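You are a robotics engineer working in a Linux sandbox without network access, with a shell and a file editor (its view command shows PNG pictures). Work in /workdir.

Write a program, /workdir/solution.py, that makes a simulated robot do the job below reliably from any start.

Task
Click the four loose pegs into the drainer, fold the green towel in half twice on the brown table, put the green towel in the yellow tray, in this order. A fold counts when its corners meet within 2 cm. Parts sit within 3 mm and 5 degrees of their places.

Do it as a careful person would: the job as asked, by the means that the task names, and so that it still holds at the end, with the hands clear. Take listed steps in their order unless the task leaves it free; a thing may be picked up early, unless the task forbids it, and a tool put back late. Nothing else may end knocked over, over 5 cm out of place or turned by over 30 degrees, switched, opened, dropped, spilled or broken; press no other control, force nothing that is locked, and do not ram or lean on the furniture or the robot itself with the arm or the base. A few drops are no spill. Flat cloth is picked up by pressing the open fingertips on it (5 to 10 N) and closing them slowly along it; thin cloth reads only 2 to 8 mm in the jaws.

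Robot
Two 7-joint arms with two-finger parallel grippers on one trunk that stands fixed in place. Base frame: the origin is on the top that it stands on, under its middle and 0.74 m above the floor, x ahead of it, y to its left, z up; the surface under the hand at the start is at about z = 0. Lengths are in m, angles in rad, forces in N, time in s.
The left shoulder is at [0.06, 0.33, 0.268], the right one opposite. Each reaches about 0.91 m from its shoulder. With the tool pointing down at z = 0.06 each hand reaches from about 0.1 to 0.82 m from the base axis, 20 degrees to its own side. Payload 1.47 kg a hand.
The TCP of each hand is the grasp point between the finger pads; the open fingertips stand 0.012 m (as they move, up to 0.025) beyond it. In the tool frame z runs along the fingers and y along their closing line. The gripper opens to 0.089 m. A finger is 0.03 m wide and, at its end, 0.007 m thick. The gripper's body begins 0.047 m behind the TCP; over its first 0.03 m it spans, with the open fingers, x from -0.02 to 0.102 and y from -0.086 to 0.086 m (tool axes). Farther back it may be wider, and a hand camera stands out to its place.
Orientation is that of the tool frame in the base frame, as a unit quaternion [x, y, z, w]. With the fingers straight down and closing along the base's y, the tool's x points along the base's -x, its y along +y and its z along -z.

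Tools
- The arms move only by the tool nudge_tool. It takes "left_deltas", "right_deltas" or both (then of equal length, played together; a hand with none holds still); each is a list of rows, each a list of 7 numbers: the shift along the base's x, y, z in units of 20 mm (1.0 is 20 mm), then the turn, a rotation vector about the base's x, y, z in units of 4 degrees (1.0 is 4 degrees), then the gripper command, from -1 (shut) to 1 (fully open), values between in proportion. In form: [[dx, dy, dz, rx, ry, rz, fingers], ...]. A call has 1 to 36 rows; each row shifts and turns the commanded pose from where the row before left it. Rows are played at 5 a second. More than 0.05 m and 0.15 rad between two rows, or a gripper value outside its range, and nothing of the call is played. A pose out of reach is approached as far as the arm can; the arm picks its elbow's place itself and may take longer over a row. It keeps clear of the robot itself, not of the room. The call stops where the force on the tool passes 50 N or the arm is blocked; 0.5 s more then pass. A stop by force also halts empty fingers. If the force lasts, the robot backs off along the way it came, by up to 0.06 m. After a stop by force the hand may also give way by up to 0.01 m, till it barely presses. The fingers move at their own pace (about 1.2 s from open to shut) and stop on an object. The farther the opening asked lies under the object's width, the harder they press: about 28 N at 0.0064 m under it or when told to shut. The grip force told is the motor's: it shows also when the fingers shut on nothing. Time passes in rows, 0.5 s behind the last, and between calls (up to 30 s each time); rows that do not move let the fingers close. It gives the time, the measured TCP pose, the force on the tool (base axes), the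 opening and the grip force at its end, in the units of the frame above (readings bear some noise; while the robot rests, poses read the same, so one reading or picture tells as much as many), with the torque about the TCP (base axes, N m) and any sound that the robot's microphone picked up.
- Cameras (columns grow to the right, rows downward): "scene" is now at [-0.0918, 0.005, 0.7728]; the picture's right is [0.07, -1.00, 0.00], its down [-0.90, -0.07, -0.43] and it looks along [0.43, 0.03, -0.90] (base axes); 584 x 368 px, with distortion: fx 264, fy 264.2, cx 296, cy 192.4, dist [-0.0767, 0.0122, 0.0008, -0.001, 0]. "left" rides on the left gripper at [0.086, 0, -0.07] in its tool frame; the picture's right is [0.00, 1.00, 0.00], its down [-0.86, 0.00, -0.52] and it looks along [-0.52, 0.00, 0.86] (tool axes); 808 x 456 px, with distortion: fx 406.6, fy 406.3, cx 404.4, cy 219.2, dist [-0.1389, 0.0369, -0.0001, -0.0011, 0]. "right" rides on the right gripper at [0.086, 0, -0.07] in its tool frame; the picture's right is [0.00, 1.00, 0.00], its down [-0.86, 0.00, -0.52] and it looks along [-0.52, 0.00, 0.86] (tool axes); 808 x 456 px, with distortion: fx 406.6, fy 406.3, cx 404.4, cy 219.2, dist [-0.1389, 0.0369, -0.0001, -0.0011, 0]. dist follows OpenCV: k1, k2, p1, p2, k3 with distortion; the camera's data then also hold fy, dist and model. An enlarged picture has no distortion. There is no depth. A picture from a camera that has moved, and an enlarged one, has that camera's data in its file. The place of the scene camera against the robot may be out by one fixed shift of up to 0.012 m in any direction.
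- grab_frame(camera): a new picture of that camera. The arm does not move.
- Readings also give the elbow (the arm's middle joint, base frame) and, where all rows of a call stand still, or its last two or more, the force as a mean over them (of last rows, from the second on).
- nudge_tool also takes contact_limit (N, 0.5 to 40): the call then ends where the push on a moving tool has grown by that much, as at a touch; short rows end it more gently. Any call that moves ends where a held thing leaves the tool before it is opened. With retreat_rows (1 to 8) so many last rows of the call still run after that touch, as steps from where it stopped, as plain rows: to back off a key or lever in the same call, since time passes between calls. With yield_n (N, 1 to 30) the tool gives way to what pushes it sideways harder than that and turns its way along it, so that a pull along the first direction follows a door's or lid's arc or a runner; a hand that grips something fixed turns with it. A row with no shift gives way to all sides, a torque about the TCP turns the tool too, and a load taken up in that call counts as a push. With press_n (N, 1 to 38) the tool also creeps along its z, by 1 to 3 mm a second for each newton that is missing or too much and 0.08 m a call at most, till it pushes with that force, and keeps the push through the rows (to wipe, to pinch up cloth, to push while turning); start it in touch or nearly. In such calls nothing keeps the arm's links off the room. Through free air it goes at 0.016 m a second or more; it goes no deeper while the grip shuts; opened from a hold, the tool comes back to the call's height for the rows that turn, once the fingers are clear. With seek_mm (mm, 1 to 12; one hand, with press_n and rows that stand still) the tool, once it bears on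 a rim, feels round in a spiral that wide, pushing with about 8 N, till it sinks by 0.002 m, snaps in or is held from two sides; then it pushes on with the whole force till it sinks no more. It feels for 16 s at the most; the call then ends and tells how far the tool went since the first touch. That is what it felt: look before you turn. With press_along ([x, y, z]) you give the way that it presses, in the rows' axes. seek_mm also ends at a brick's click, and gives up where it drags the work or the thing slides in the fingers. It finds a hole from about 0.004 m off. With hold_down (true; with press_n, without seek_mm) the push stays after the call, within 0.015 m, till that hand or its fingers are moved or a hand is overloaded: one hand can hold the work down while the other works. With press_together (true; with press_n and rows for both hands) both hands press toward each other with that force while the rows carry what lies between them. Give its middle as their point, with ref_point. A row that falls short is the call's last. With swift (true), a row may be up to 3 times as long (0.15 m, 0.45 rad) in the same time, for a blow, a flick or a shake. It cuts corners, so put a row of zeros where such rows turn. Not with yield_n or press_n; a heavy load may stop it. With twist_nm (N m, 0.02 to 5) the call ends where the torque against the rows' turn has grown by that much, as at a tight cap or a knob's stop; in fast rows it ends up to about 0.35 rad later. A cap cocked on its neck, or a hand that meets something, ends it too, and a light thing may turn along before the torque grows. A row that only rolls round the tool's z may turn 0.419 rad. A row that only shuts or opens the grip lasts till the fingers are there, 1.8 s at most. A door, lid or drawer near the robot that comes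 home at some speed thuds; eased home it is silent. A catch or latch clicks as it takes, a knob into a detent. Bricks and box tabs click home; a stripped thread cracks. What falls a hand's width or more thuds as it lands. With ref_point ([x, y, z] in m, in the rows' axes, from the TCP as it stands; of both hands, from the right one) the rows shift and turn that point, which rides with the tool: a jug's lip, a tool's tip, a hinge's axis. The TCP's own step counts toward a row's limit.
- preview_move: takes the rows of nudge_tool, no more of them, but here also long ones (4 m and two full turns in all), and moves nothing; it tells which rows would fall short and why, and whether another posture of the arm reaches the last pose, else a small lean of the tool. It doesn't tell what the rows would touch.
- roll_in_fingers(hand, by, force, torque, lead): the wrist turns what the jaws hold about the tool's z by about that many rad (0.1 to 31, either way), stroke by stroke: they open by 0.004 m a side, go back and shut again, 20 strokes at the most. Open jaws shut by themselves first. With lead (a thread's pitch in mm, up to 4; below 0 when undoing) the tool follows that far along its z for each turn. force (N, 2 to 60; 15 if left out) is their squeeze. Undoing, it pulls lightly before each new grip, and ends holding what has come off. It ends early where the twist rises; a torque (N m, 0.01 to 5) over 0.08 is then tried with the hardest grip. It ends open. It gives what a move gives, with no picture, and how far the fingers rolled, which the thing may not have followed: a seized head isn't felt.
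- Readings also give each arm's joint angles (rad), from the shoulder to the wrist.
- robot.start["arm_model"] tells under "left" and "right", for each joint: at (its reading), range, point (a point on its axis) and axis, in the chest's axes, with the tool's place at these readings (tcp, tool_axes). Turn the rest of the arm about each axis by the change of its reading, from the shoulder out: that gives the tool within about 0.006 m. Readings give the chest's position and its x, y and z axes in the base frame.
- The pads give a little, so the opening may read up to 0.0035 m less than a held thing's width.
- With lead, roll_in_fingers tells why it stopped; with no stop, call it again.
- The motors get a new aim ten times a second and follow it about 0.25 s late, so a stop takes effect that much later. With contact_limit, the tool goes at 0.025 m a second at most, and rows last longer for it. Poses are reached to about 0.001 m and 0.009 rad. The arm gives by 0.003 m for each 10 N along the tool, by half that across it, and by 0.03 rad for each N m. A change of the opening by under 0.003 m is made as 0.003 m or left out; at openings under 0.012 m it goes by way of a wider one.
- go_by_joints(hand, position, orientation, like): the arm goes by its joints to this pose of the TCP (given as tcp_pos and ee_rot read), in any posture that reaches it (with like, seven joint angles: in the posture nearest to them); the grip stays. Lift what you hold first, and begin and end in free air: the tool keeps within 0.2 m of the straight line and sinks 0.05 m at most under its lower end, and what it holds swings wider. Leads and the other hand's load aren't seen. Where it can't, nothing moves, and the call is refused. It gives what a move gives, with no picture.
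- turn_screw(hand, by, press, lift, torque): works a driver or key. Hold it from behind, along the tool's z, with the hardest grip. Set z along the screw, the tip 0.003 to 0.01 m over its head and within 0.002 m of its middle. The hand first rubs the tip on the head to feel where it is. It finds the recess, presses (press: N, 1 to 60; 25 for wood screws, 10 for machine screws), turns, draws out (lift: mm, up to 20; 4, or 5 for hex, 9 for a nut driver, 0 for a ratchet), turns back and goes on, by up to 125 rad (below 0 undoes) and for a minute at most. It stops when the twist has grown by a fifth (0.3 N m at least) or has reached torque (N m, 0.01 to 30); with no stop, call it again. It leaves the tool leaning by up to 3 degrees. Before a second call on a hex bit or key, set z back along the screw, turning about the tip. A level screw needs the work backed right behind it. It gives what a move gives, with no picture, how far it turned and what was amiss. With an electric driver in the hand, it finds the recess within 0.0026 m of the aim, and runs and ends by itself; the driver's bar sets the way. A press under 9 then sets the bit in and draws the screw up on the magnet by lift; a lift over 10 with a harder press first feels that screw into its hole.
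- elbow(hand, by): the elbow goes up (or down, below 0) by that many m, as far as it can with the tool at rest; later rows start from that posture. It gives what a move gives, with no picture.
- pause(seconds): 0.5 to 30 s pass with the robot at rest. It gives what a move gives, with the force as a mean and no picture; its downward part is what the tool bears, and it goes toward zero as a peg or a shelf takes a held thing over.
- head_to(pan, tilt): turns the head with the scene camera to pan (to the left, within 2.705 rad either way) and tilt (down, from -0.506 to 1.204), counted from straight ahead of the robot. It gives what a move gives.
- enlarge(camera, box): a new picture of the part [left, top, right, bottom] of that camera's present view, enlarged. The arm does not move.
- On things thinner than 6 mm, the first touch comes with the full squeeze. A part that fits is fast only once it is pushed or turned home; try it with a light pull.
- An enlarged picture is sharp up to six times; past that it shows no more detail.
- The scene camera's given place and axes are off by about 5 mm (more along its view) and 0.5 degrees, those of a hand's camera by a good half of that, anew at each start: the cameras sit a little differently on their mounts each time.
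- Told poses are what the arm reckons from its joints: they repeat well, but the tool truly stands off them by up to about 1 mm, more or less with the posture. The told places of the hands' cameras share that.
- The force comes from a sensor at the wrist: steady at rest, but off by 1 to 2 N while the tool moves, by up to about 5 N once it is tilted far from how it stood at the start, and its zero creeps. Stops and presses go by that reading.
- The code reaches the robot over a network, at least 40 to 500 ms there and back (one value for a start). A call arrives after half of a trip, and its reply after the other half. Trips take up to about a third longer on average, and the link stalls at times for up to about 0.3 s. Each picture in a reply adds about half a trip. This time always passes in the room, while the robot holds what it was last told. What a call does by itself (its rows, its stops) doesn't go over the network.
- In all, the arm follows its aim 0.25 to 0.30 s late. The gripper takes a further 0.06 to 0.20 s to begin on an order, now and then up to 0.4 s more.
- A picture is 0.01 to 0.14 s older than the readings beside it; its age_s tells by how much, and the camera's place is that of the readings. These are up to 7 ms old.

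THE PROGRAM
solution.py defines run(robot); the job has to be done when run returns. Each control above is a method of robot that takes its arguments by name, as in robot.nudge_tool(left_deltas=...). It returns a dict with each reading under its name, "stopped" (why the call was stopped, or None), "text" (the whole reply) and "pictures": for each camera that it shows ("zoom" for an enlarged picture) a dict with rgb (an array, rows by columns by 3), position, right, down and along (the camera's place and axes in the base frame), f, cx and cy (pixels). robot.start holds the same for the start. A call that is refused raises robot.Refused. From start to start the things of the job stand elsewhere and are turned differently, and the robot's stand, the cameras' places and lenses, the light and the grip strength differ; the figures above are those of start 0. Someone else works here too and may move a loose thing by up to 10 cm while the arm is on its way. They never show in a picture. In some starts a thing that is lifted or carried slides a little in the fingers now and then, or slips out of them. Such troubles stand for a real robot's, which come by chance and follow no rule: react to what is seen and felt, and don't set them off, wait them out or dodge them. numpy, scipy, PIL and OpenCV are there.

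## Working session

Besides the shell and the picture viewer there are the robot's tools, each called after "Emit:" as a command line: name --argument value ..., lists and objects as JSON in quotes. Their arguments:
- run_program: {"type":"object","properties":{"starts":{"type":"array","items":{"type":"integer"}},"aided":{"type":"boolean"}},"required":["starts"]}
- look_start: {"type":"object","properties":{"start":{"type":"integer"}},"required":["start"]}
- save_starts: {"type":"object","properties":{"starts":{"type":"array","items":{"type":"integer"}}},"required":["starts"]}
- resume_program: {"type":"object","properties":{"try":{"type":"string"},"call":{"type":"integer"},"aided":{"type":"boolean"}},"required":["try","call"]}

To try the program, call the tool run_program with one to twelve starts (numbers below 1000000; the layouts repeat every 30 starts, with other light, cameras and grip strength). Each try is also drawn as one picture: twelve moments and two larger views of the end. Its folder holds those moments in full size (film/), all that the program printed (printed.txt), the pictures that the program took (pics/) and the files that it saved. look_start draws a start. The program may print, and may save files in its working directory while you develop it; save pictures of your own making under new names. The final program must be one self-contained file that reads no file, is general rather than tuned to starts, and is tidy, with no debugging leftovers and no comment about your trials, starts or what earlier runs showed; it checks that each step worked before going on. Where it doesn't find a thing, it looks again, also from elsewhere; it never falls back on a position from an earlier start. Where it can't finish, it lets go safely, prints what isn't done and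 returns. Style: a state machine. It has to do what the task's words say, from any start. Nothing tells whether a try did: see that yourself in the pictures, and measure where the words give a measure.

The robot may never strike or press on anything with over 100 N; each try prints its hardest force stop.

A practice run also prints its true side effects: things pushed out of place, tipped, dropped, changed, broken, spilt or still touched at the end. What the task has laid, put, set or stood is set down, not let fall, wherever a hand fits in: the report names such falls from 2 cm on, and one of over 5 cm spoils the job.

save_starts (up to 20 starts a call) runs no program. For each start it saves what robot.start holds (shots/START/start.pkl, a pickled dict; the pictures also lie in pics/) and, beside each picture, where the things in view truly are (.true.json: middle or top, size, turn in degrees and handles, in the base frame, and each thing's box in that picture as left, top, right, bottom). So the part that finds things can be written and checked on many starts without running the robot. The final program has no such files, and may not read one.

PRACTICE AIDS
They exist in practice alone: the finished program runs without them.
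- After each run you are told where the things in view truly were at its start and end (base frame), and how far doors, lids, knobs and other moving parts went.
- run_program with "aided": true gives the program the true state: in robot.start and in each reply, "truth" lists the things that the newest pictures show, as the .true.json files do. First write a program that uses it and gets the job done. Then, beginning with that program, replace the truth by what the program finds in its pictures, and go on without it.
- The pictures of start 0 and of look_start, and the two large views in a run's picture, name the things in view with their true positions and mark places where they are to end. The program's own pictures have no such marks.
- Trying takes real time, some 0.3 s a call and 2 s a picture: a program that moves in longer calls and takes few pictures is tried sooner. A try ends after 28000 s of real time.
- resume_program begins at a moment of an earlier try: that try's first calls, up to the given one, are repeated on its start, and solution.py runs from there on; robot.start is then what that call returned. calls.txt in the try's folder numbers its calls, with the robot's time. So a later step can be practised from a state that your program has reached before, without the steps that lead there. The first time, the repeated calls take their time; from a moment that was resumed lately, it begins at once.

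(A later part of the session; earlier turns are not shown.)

View /workdir/view/a.png

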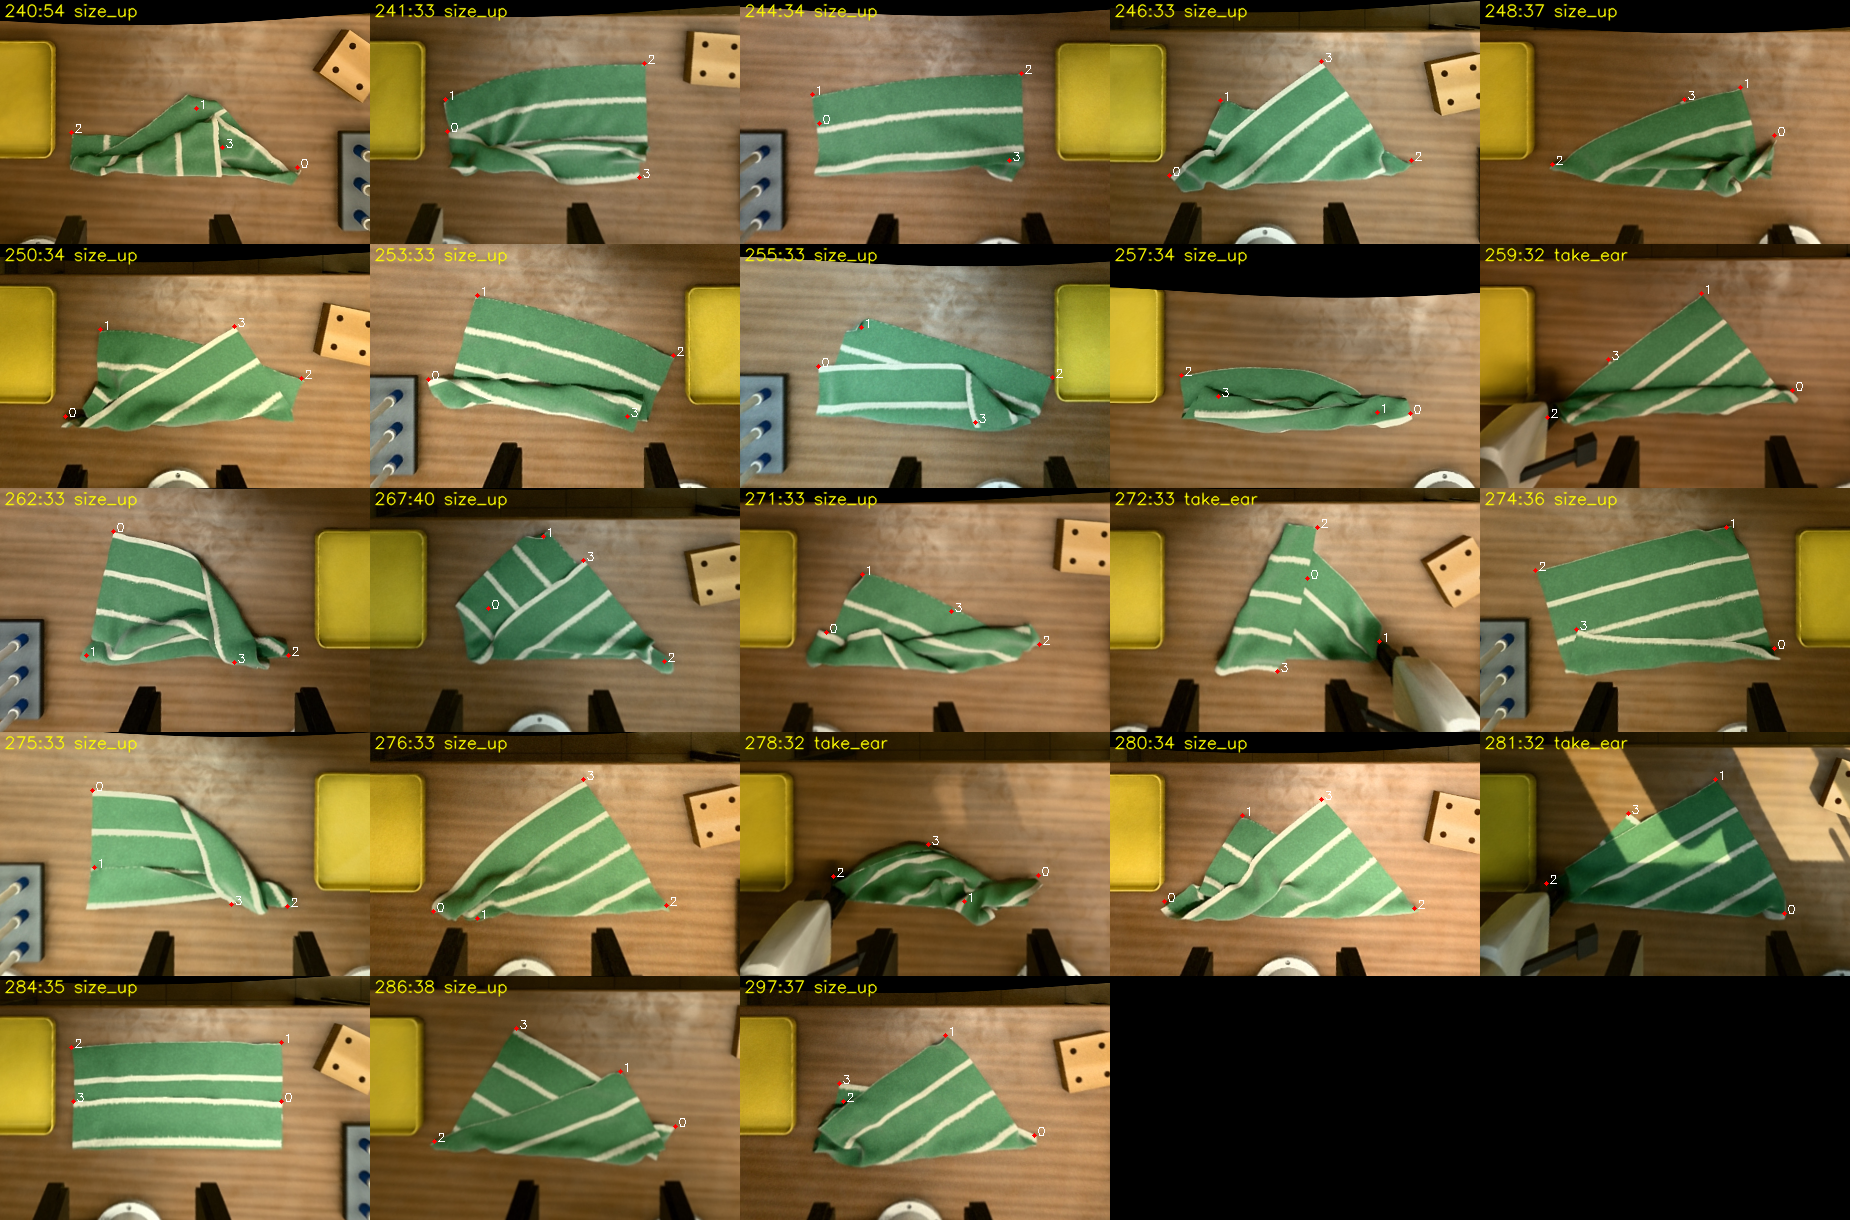

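```bash
cd /workdir; wc -l src/*; cat src/00_head.py src/90_run.py
```

```text
    62 src/00_head.py
   164 src/10_camera.py
   231 src/20_motion.py
   202 src/30_things.py
   168 src/40_towel.py
    57 src/50_job.py
   196 src/55_pegs.py
   143 src/58_room.py
   330 src/60_spread.py
   276 src/65_fold.py
    64 src/90_run.py
  1893 total
"""Click four pegs into the drainer, spread and fold the towel twice, and lay it in the tray."""
import contextlib
import itertools
from collections import namedtuple
from functools import cached_property

import cv2
import numpy as np
from scipy import ndimage, optimize
from scipy.spatial.transform import Rotation

# ---------------------------------------------------------------- the robot (m, rad)
HANDS = ("left", "right")
SIDE = {"left": 1.0, "right": -1.0}
OTHER = {"left": "right", "right": "left"}
BASE = {hand: np.array([0.06, 0.33 * SIDE[hand]]) for hand in HANDS}
SHOULDER_Z = 0.268
WRIST_BACK, WRIST_ASIDE = 0.247, 0.076      # the wrist's middle, from the TCP
WRIST_RANGE = (0.21, 0.615)                 # its comfortable distances from the shoulder
UPPER_ARM, FOREARM = 0.298, 0.351
ELBOW_BACK = 0.14                           # how far the elbow may go behind the shoulder
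MAX_OPENING = 0.089
TIPS = 0.025                                # the shut fingertips stand this far beyond the TCP
ROW_SHIFT, ROW_TURN, MAX_ROWS = 0.02, np.radians(4.0), 36
UP = np.array([0.0, 0.0, 1.0])


class Setback(Exception):
    """A step did not work; the state machine looks again and decides how to go on."""


class Slipped(Setback):
    """What was held has left the fingers."""


def wrap(angle):
    return (angle + np.pi) % (2 * np.pi) - np.pi


def unit(vector):
    return np.asarray(vector, float) / np.maximum(np.linalg.norm(vector, axis=-1, keepdims=True), 1e-9)


def heading(vector):
    return np.arctan2(vector[1], vector[0])


def direction(angle):
    return np.stack([np.cos(angle), np.sin(angle)], -1)


def across(vector):
    return np.asarray(vector)[..., 1::-1] * (-1.0, 1.0)


def at(xy, z):
    xy = np.asarray(xy, float)[..., :2]
    return np.concatenate([xy, np.broadcast_to(z, xy.shape[:-1])[..., None]], -1)


def distance(a, b):
    return float(np.linalg.norm(np.asarray(a, float) - np.asarray(b, float)))
# ---------------------------------------------------------------- the state machine
TIME_LIMIT, SETBACK_LIMIT = 2400.0, 14


class Job(PegWorker, Folder):
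    """Each state is a method that does one step, checks it and returns the next state."""

    def __init__(self, robot):
        super().__init__(robot)
        self.undone = ["the pegs are not all clicked into the drainer", "the towel does not lie folded twice in the tray"]
        self.recovery = self.begin      # the state that follows a setback
        self.setbacks = 0

    def count_sockets(self):
        self.recovery = self.clear_peg_hand
        return super().count_sockets()

    def pegs_done(self):
        self.undone.pop(0)
        self.recovery = self.put_down
        return self.make_room

    def towel_done(self):
        self.undone.pop(0)
        self.recovery, self.setbacks = self.tidy_up, SETBACK_LIMIT - 2
        return self.tidy_up

    def tidy_up(self):
        """Slides the tray back to where it stood, a little short of the arm's base, and takes the hands away."""
        if self.tray_home:
            home = self.tray_home
            self.slide_tray(home._replace(centre=home.centre + 0.01 * unit(home.centre - BASE[self.tray_hand])))
        self.park(*HANDS)
        return None

    def give_up(self):
        """Sets down what is held and clears away as far as that can be done."""
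        set_down = self.put_peg_back if len(self.undone) == 2 and self.holds_peg() else self.put_down
        for step in (set_down, self.tidy_up):
            try:
                step()
            except Setback as setback:
                print("while clearing away:", setback)

    def work(self, state):
        start = self.arms.reading["t"]
        while state:
            self.trace(state)
            try:
                state = state()
            except Setback as setback:
                print("setback:", setback)
                note("SETBACK", setback)
                self.setbacks += 1
                state = self.recovery
            late = state == self.size_up and self.arms.reading["t"] > start + TIME_LIMIT
            if late or self.setbacks > SETBACK_LIMIT:
                state = self.give_up()
        print("not done: " + "; ".join(self.undone) if self.undone else "done")


def run(robot):
    job = Job(robot)
    job.work(job.begin)
```

```bash
cd /workdir; cat src/60_spread.py
```

```text
# ---------------------------------------------------------------- the job: spreading the towel
WORKTOP = ((-0.05, -0.75), (0.66, 0.75))
HOVER_Z = 0.12
HANDS_APART = 0.235         # the room that one hand needs beside the other
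ASTRIDE = 0.044             # the opening from which a ridge is pinched up
NEARLY_SHUT = 0.007         # the opening at which the outer layers of a bunch can still slide out
ONE_LAYER = (0.0018, 0.003)     # the openings that a ridge of one layer gives
CORNER_GAP = 0.008          # a corner that ends farther than this from where it should is turned over
IRON_INSIDE, IRON_STROKE = 0.058, 0.07
# Trailing the towel from one hand: ahead of the patch's far edge, from its middle toward the hand's own side, height.
LANE = ((-0.03, -0.23, 0.435), (-0.12, -0.09, 0.39), (-0.15, 0.245, 0.19))
LANE_DOWN = (-0.15, 0.15, 0.05)
# Trailing the towel from both hands: ahead of the patch's far edge, and above the height where it touches down.
SPREADING = ((0.09, 0.02), (0.0, -0.03), (-0.13, -0.11), (-0.18, -0.15), (-0.2, -0.18))


def footprint(xy, az):
    """The middles and radii of discs that cover a hand as seen from above."""
    return Box(xy, az, None).place([(0.0, 0.0), (0.0, 0.035), (0.0, -0.035), (0.08, 0.0)]), np.array([0.05, 0.035, 0.035, 0.03])


class Spreader(RoomMaker):
    """The states that get the crumpled towel flat, by moving one hand after the other to its free corners."""

    def __init__(self, robot):
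        super().__init__(robot)
        self.holder = None                              # the hand that took the towel last
        self.by_long_edge = False                       # whether the hands hold the two ends of a long edge
        self.left_at = None                             # where a hand let go of the towel without getting its tail
        self.facing = dict.fromkeys(HANDS, True)        # whether a hand's camera is on the towel's side of its grip
        self.missing = dict.fromkeys(HANDS, np.inf)     # how much of the corner by a hand's grip is turned over

    def on_hem(self, hand):
        """Whether the hand took a single layer at a short edge."""
        return np.isfinite(self.missing[hand])

    def turned(self, hand, turn):
        """The azimuth at which a hand's ridge points toward the other hand, as far as turn allows."""
        return -SIDE[hand] * turn if self.facing[hand] else SIDE[hand] * np.pi / 2

    def abreast(self, ahead, span, z):
        """Both hands side by side, turned toward each other as far as there is room between them."""
        turn = np.interp(span, (0.17, 0.26), (0, np.pi / 2))
        ahead = min(ahead, 0.52 - self.far)
        poses = {hand: easy(hand, self.spot(ahead, SIDE[hand] * span / 2, z), self.turned(hand, turn)) for hand in HANDS}
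        return {hand: pose._replace(p=pose.p - at(TIPS * pose.lean, 0.0)) for hand, pose in poses.items()}

    def together(self, *stages, **options):
        self.arms.raise_elbows()
        return self.arms.travel({hand: [stage[hand] for stage in stages] for hand in HANDS}, **options)

    def span(self):
        return distance(*(self.arms.place(hand) for hand in HANDS))

    def zoom_in(self, low, high):
        """The towel within these bounds, as the head sees it."""
        bounds = at(list(itertools.product(*zip(low, high))), 0.0)
        cloth = Cloth(self.arms.enlarge("scene", self.head_view, bounds, 4), low, high)
        note_truth(self.arms)
        return cloth

    def from_above(self, hand, middle=None):
        """The towel round a place, or on the patch, as an empty hand sees it from high above."""
        middle = self.spot(-0.11, 0.0, 0.0)[:2] if middle is None else middle
        place = np.array([np.clip(middle[0] + 0.12, 0.3, 0.48), middle[1] + 0.07 * SIDE[hand], 0.4])
        self.move_over({hand: Pose(place - at(0.2 * easy(hand, place).lean, 0.0), 0.0)})
        front = self.table.centre[0] + TABLE_SIZE[0] / 2
        cloth = Cloth(self.arms.look(hand), middle - (0.3, 0.36), (min(middle[0] + 0.26, front + 0.02), middle[1] + 0.36))
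        note_truth(self.arms)
        return cloth

    def find_towel(self):
        """The towel wherever on the table it lies: found by the head or by looking round, then seen from above."""
        self.park(*HANDS)
        cloth = self.zoom_in(*WORKTOP)
        if cloth.area < 0.004:
            cloth = max((Cloth(view, *WORKTOP, 0.003) for view in self.look_round()), key=lambda seen: seen.area)
            self.park(*HANDS)
        if cloth.area >= 0.004:
            middle = (cloth.outline.min(0) + cloth.outline.max(0)) / 2
            cloth = self.from_above("left" if middle[1] > 0 else "right", middle)
            self.park(*HANDS)
        if cloth.area < 0.004:
            raise Setback("the towel was not found")
        return cloth

    # pinching
    def hand_fits(self, hand, xy, az, opening):
        """Whether the hand can stand on the table there."""
        frame, other = Box(xy, az, None), self.arms.pose(OTHER[hand])
        body = frame.place([(0.105, 0.025), (0.105, -0.025), (0.0, 0.07), (0.0, -0.07), (-0.04, 0.0)])
        tips = frame.place(list(itertools.product((-0.016, 0.016), np.linspace(-1, 1, 15) * (opening / 2 + 0.008))))
        (own, radii), (others, _) = footprint(xy, az), footprint(other.p[:2], other.az)
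        between = np.linalg.norm(own[:, None] - others, axis=-1) - radii[:, None] - radii
        return (0.215 < distance(xy, BASE[hand]) < 0.70 and abs(wrap(az - radial(hand, xy))) < np.radians(160)
                and self.has_room(body) and MAST.outside(body).min() > 0.02
                and between.min() > (0.03 if other.p[2] < 0.15 else 0.012)
                and np.linalg.norm(body - BASE[OTHER[hand]], axis=1).min() > 0.11
                and self.table.outside(tips).max() < 0.012 and np.abs(self.tray.outside(tips) + 0.002).min() > 0.004
                and min(box.outside(tips).min() for box in (self.block, self.drainer)) > 0.002)

    def ridge_pose(self, hand, ridge):
        """The hand astride a ridge, its camera on the towel's side if there is room; None if it does not fit."""
        return next((Pose(at(ridge.xy, TIPS), az) for az in (ridge.az, ridge.az + np.pi)
                     if self.hand_fits(hand, ridge.xy, az, ASTRIDE)), None)

    def holds(self, hand):
        return self.arms.asked[hand] < 0.02 and self.arms.opening(hand) > 0.0012

    def check_holds(self, *hands):
        if not all(self.holds(hand) for hand in hands):
            raise Slipped("the towel slipped out")

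    def let_go(self, *hands):
        self.arms.grip({hand: ASTRIDE for hand in hands})

    def touch_down(self, hand, pose, opening):
        self.arms.go(hand, raised(hand, pose, 0.09), pose._replace(p=at(pose.p, 0.05)), step=0.03, opening=opening)
        self.arms.go(hand, pose._replace(p=at(pose.p, 0.012)), contact_limit=4, slack=0.02)

    def nip(self, poses, opening=ASTRIDE):
        """Presses the open fingertips on the cloth and closes them slowly; tells whether they all hold it."""
        arms = self.arms
        for hand, pose in poses.items():
            self.touch_down(hand, pose, opening)
        felt = [arms.place(h)[2] for h in poses]
        arms.ease_fingers(dict.fromkeys(poses, np.zeros(2)), [*np.arange(opening, 0.0115, -0.004), NEARLY_SHUT],
                          press_n=10, press_along=[0, 0, -1])
        felt += [arms.opening(h) for h in poses]
        for rise in (0.004, 0.03, 0.04):
            with contextlib.suppress(Slipped):
                arms.travel({hand: [arms.shifted(hand, rise * UP)] for hand in poses}, step=0.02, slack=0.02)
            felt += [arms.opening(h) for h in poses]
            if len(poses) > 1 or all(arms.opening(hand) < NEARLY_SHUT + 0.001 for hand in poses):
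                break
        arms.grip(dict.fromkeys(poses, 0.0))
        note("nipped", list(poses), felt, "w", [arms.opening(h) for h in poses], [arms.place(h) for h in poses])
        return all(arms.opening(hand) > ONE_LAYER[0] for hand in poses)

    def iron(self, hand, square):
        """Pins the cloth behind a turned corner and strokes the other finger out over it; tells whether it could."""
        arms, inward = self.arms, direction(square.inward)
        xy = square.tip + IRON_INSIDE * inward
        for az in sorted(square.inward + np.array([-0.5, 0.5]) * np.pi, key=lambda az: abs(wrap(az - arms.pose(hand).az))):
            if self.hand_fits(hand, xy - IRON_STROKE / 2 * inward, az, IRON_STROKE):
                pose = Pose(at(xy, TIPS), az, -np.radians(3) * inward)
                arms.go(hand, raised(hand, pose, arms.place(hand)[2]), opening=0.0, slack=0.02)
                arms.grip({hand: 0.0})
                self.touch_down(hand, pose, 0.0)
                arms.ease_fingers({hand: inward}, np.linspace(0.0, IRON_STROKE, 20), press_n=7, press_along=[0, 0, -1])
                arms.go(hand, arms.shifted(hand, 0.02 * UP), step=0.01, slack=0.02)
                arms.go(hand, raised(hand, pose, HOVER_Z), step=0.03, slack=0.02)
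                note("ironed", hand)
                return True
        return False

    def close_look(self, hand, cloth, corner, opening):
        """Hovers over a corner's ridge; gives the towel and that corner as seen from there, None if it isn't."""
        arms, pose = self.arms, self.ridge_pose(hand, cloth.ridge(corner))
        if pose is None:
            return cloth, None
        if distance(arms.place(hand)[:2], pose.p[:2]) > 0.06:
            self.move_over({hand: pose})
        arms.go(hand, raised(hand, pose, HOVER_Z), opening=opening, slack=0.02)
        cloth = cloth_near(arms.look(hand), corner.tip, 0.11)
        near = [c for c in cloth.corners() if distance(c.tip, corner.tip) < 0.045 and abs(wrap(c.inward - corner.inward)) < 1]
        corner = min(near, key=lambda c: distance(c.tip, corner.tip) + 0.01 * c.angle, default=None)
        note("corner", hand, corner and tuple(corner), corner and cloth.ridge(corner)[:2], corner and cloth.missing(cloth.ridge(corner)), true_near(corner))
        return cloth, corner

    def pinch(self, hand, cloth, corner, hem_only=False):
        """Pinches the towel near a corner after a close look at it, wider after a miss; tells whether it holds."""
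        arms = self.arms
        for opening in (ASTRIDE, ASTRIDE + 0.008, ASTRIDE + 0.016):
            cloth, corner = self.close_look(hand, cloth, corner, opening)
            ridge = corner and cloth.ridge(corner)
            if opening == ASTRIDE and ridge and CORNER_GAP < cloth.missing(ridge) < np.inf and self.iron(hand, ridge.square):
                cloth, corner = self.close_look(hand, cloth, corner, opening)
                ridge = corner and cloth.ridge(corner)
            pose = ridge and (ridge.square or not hem_only) and self.ridge_pose(hand, ridge)
            if not (pose and arms.reachable({hand: [raised(hand, pose, 0.08), pose]})):
                break
            if self.nip({hand: pose}, opening):
                self.holder, self.facing[hand], self.by_long_edge = hand, pose.az == ridge.az, False
                self.missing[hand] = cloth.missing(ridge) if arms.opening(hand) < ONE_LAYER[1] else np.inf
                return True
            self.let_go(hand)
        self.park(hand)
        return False

    def ear(self, cloth, picker, held):
        """The free corner, within the picker's reach, that a long edge lying on top joins to the place held; or None."""
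        ears = []
        for corner in cloth.corners():
            ridge = cloth.hem_ridge(corner)
            if ridge and SIDE[picker] * (ridge.xy[1] - held[1]) > 0.18 and self.ridge_pose(picker, ridge):
                line = Box((ridge.xy + held) / 2, heading(held - ridge.xy), np.array([distance(ridge.xy, held), 0.09]))
                run, agreement = cloth.stripe_run(line)
                joined_up, aim = agreement * np.cos(2 * (run - line.yaw)), abs(wrap(ridge.az - line.yaw))
                note("ear", picker, corner.tip, line.size[0], joined_up, aim, true_near(corner))
                if 0.27 < line.size[0] < 0.39 and joined_up > 0.45 and aim < 0.35:
                    ears.append((joined_up - aim - 0.2 * corner.angle, corner))
        return max(ears, key=lambda ear: ear[0])[1] if ears else None

    def second_corner(self, cloth, picker, ridge):
        """Another free corner on the picker's side of a ridge, not on the same short edge; or None."""
        for corner in cloth.corners():
            other = cloth.hem_ridge(corner)
            if (other and SIDE[picker] * (other.xy[1] - ridge.xy[1]) > 0.05 and abs(wrap(other.az - ridge.az)) > 1
                    and SIDE[picker] * (corner.tip[1] - self.mid) > HANDS_APART - PATCH[1] / 2
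                    and self.ridge_pose(picker, other)):
                return corner
        return None

    # states
    def take_corner(self, cloth, single=False):
        """Takes the towel, as it lies, by two free corners if it can, else by one corner, an end or its middle."""
        arms, choices, left_at, self.left_at = self.arms, [], self.left_at, None
        for corner, hand in itertools.product(cloth.corners(), HANDS):
            ridge = cloth.ridge(corner)
            if self.ridge_pose(hand, ridge):
                ear = second = None
                if ridge.square and not single:
                    ear = self.ear(cloth, OTHER[hand], ridge.xy)
                    second = ear or self.second_corner(cloth, OTHER[hand], ridge)
                merit = (3 + 8 * (corner.tip[0] - self.far) + bool(ear) + 1.5 * bool(second) if ridge.square
                         else 4 * distance(corner.tip, cloth.outline.mean(0)))
                if left_at is not None:
                    merit += 12 * distance(corner.tip, left_at)
                choices.append((merit - 0.15 * corner.angle + 3 * SIDE[hand] * self.mid - 0.3 * distance(corner.tip, BASE[hand]),
                                hand, corner, second, bool(ear)))
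        for _, hand, corner, second, long_edge in sorted(choices, key=lambda choice: -choice[0])[:4]:
            if not self.pinch(hand, cloth, corner):
                continue
            if not (second and self.on_hem(hand)):
                return self.take_tail
            aside = HANDS_APART - SIDE[hand] * (arms.place(hand)[1] - second.tip[1])
            note("second", second.tip, long_edge, aside)
            if aside > 0:
                arms.go(hand, arms.shifted(hand, aside * np.array([-0.4, SIDE[hand], 0.0])), step=0.02, slack=0.02)
            if not self.pinch(OTHER[hand], cloth, second, hem_only=True):
                return self.take_tail
            self.by_long_edge = long_edge
            return self.open_up
        return self.take_middle(cloth)

    def take_middle(self, cloth):
        depth = cv2.distanceTransform(cloth.mask, cv2.DIST_L2, 3)
        for xy, hand in itertools.product(cloth.grid.place(peaks(depth, 10, 6)), HANDS):
            pose = self.ridge_pose(hand, Ridge(xy, radial(hand, xy)))
            if pose:
                self.move_over({hand: pose})
                if self.nip({hand: pose}, ASTRIDE + 0.016):
                    self.holder, self.facing[hand], self.missing[hand] = hand, True, np.inf
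                    return self.take_tail
                self.let_go(hand)
                self.park(hand)
        raise Setback("the towel could not be pinched")

    def in_lane(self, hand, ahead, along, z, turn=np.pi / 4):
        """A pose over the lane that crosses the patch toward the hand's own side; lower where it has to end early."""
        early = max(along + SIDE[hand] * self.mid - 0.485, 0.0)
        place = self.spot(ahead, (along - early) * SIDE[hand], max(z - early, min(z, 0.1)))
        place[1] = np.clip(place[1], BASE[hand][1] - 0.64, BASE[hand][1] + 0.64)
        return easy(hand, place, self.turned(hand, turn))

    def draw_out(self, end):
        """Lifts the towel by the one hand that holds it, and trails it on to the table along that hand's lane."""
        arms, hand = self.arms, self.holder
        self.park(OTHER[hand])
        start, lane = arms.pose(hand), [self.in_lane(hand, *point) for point in LANE[:-1]]
        arms.go(hand, easy(hand, at(start.p + (lane[0].p - start.p) / 3, max(start.p[2], 0.38)), start.az), step=0.025)
        self.check_holds(hand)
        arms.raise_elbows()
        arms.swing_to(hand, lane[0], step=0.03, slack=0.03)
        arms.raise_elbows()
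        arms.go(hand, lane[1], self.in_lane(hand, *end, turn=0.0), step=0.03)

    def take_tail(self):
        """The hanging towel ends in one of its corners: trails that on to the table and pinches it."""
        arms, holder, picker = self.arms, self.holder, OTHER[self.holder]
        self.draw_out(LANE[-1])
        self.check_holds(holder)
        cloth = self.from_above(picker)
        ends = sorted((SIDE[holder] * corner.tip[1] + 0.02 * corner.angle - 0.05 * bool(cloth.hem_ridge(corner)), k, corner)
                      for k, corner in enumerate(cloth.corners()))
        if any(self.pinch(picker, cloth, corner) for rank, _, corner in ends[:3] if rank < ends[0][0] + 0.07):
            return self.open_up
        note("no tail")
        arms.go(holder, self.in_lane(holder, *LANE_DOWN, turn=0.0), step=0.03)
        self.let_go(holder)
        self.left_at = arms.place(holder)[:2]
        return self.size_up

    def trail(self, span):
        """Lets the towel down from both hands, drawing it toward the robot so that nothing is tucked under."""
        hang = np.interp(span, (0.17, 0.28), (0.335, 0.228))
        self.together(self.abreast(-0.03, span, hang + 0.07), self.abreast(SPREADING[0][0], span, hang + 0.055), step=0.03)
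        self.together(*(self.abreast(ahead, span, hang + rise) for ahead, rise in SPREADING), step=0.022, slack=0.02)

    def open_up(self):
        """Draws the towel taut between both hands and trails it on to the patch.

        Held by opposite corners it then lies double, and the upper half's stripes lead to the hand that stays."""
        self.together(self.abreast(-0.06, np.clip(self.span(), 0.18, 0.26), 0.33), step=0.03)
        self.together(self.abreast(-0.06, 0.42, 0.33), contact_limit=2)
        note("stretch", self.span(), [self.arms.opening(h) for h in HANDS], self.facing, self.missing)
        self.check_holds(*HANDS)
        self.trail(self.span() - 0.008)
        self.check_holds(*HANDS)
        cloth = self.zoom_in(self.spot(-0.31, -0.29, 0.0)[:2], self.spot(0.1, 0.29, 0.0)[:2])
        run, _ = cloth.stripe_run(Box(self.spot(-0.12, 0.0, 0.0)[:2], 0.0, np.array([0.14, 0.3])))
        self.holder = "left" if run > np.pi / 2 else "right"
        note("tilt", np.degrees(run) - 90)
        if abs(run - np.pi / 2) > 0.1 and self.on_hem(self.holder) and not self.by_long_edge:
            return self.take_ear
        self.let_go(*HANDS)
        return self.size_up

    def take_ear(self):
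        """The other hand moves to the free corner that shares a long edge with the holder's."""
        holder, picker = self.holder, OTHER[self.holder]
        self.let_go(picker)
        cloth = self.from_above(picker)
        ear = self.ear(cloth, picker, self.arms.place(holder)[:2])
        if ear and self.pinch(picker, cloth, ear, hem_only=True):
            self.by_long_edge = True
            return self.open_up
        self.let_go(holder)
        return self.size_up
```

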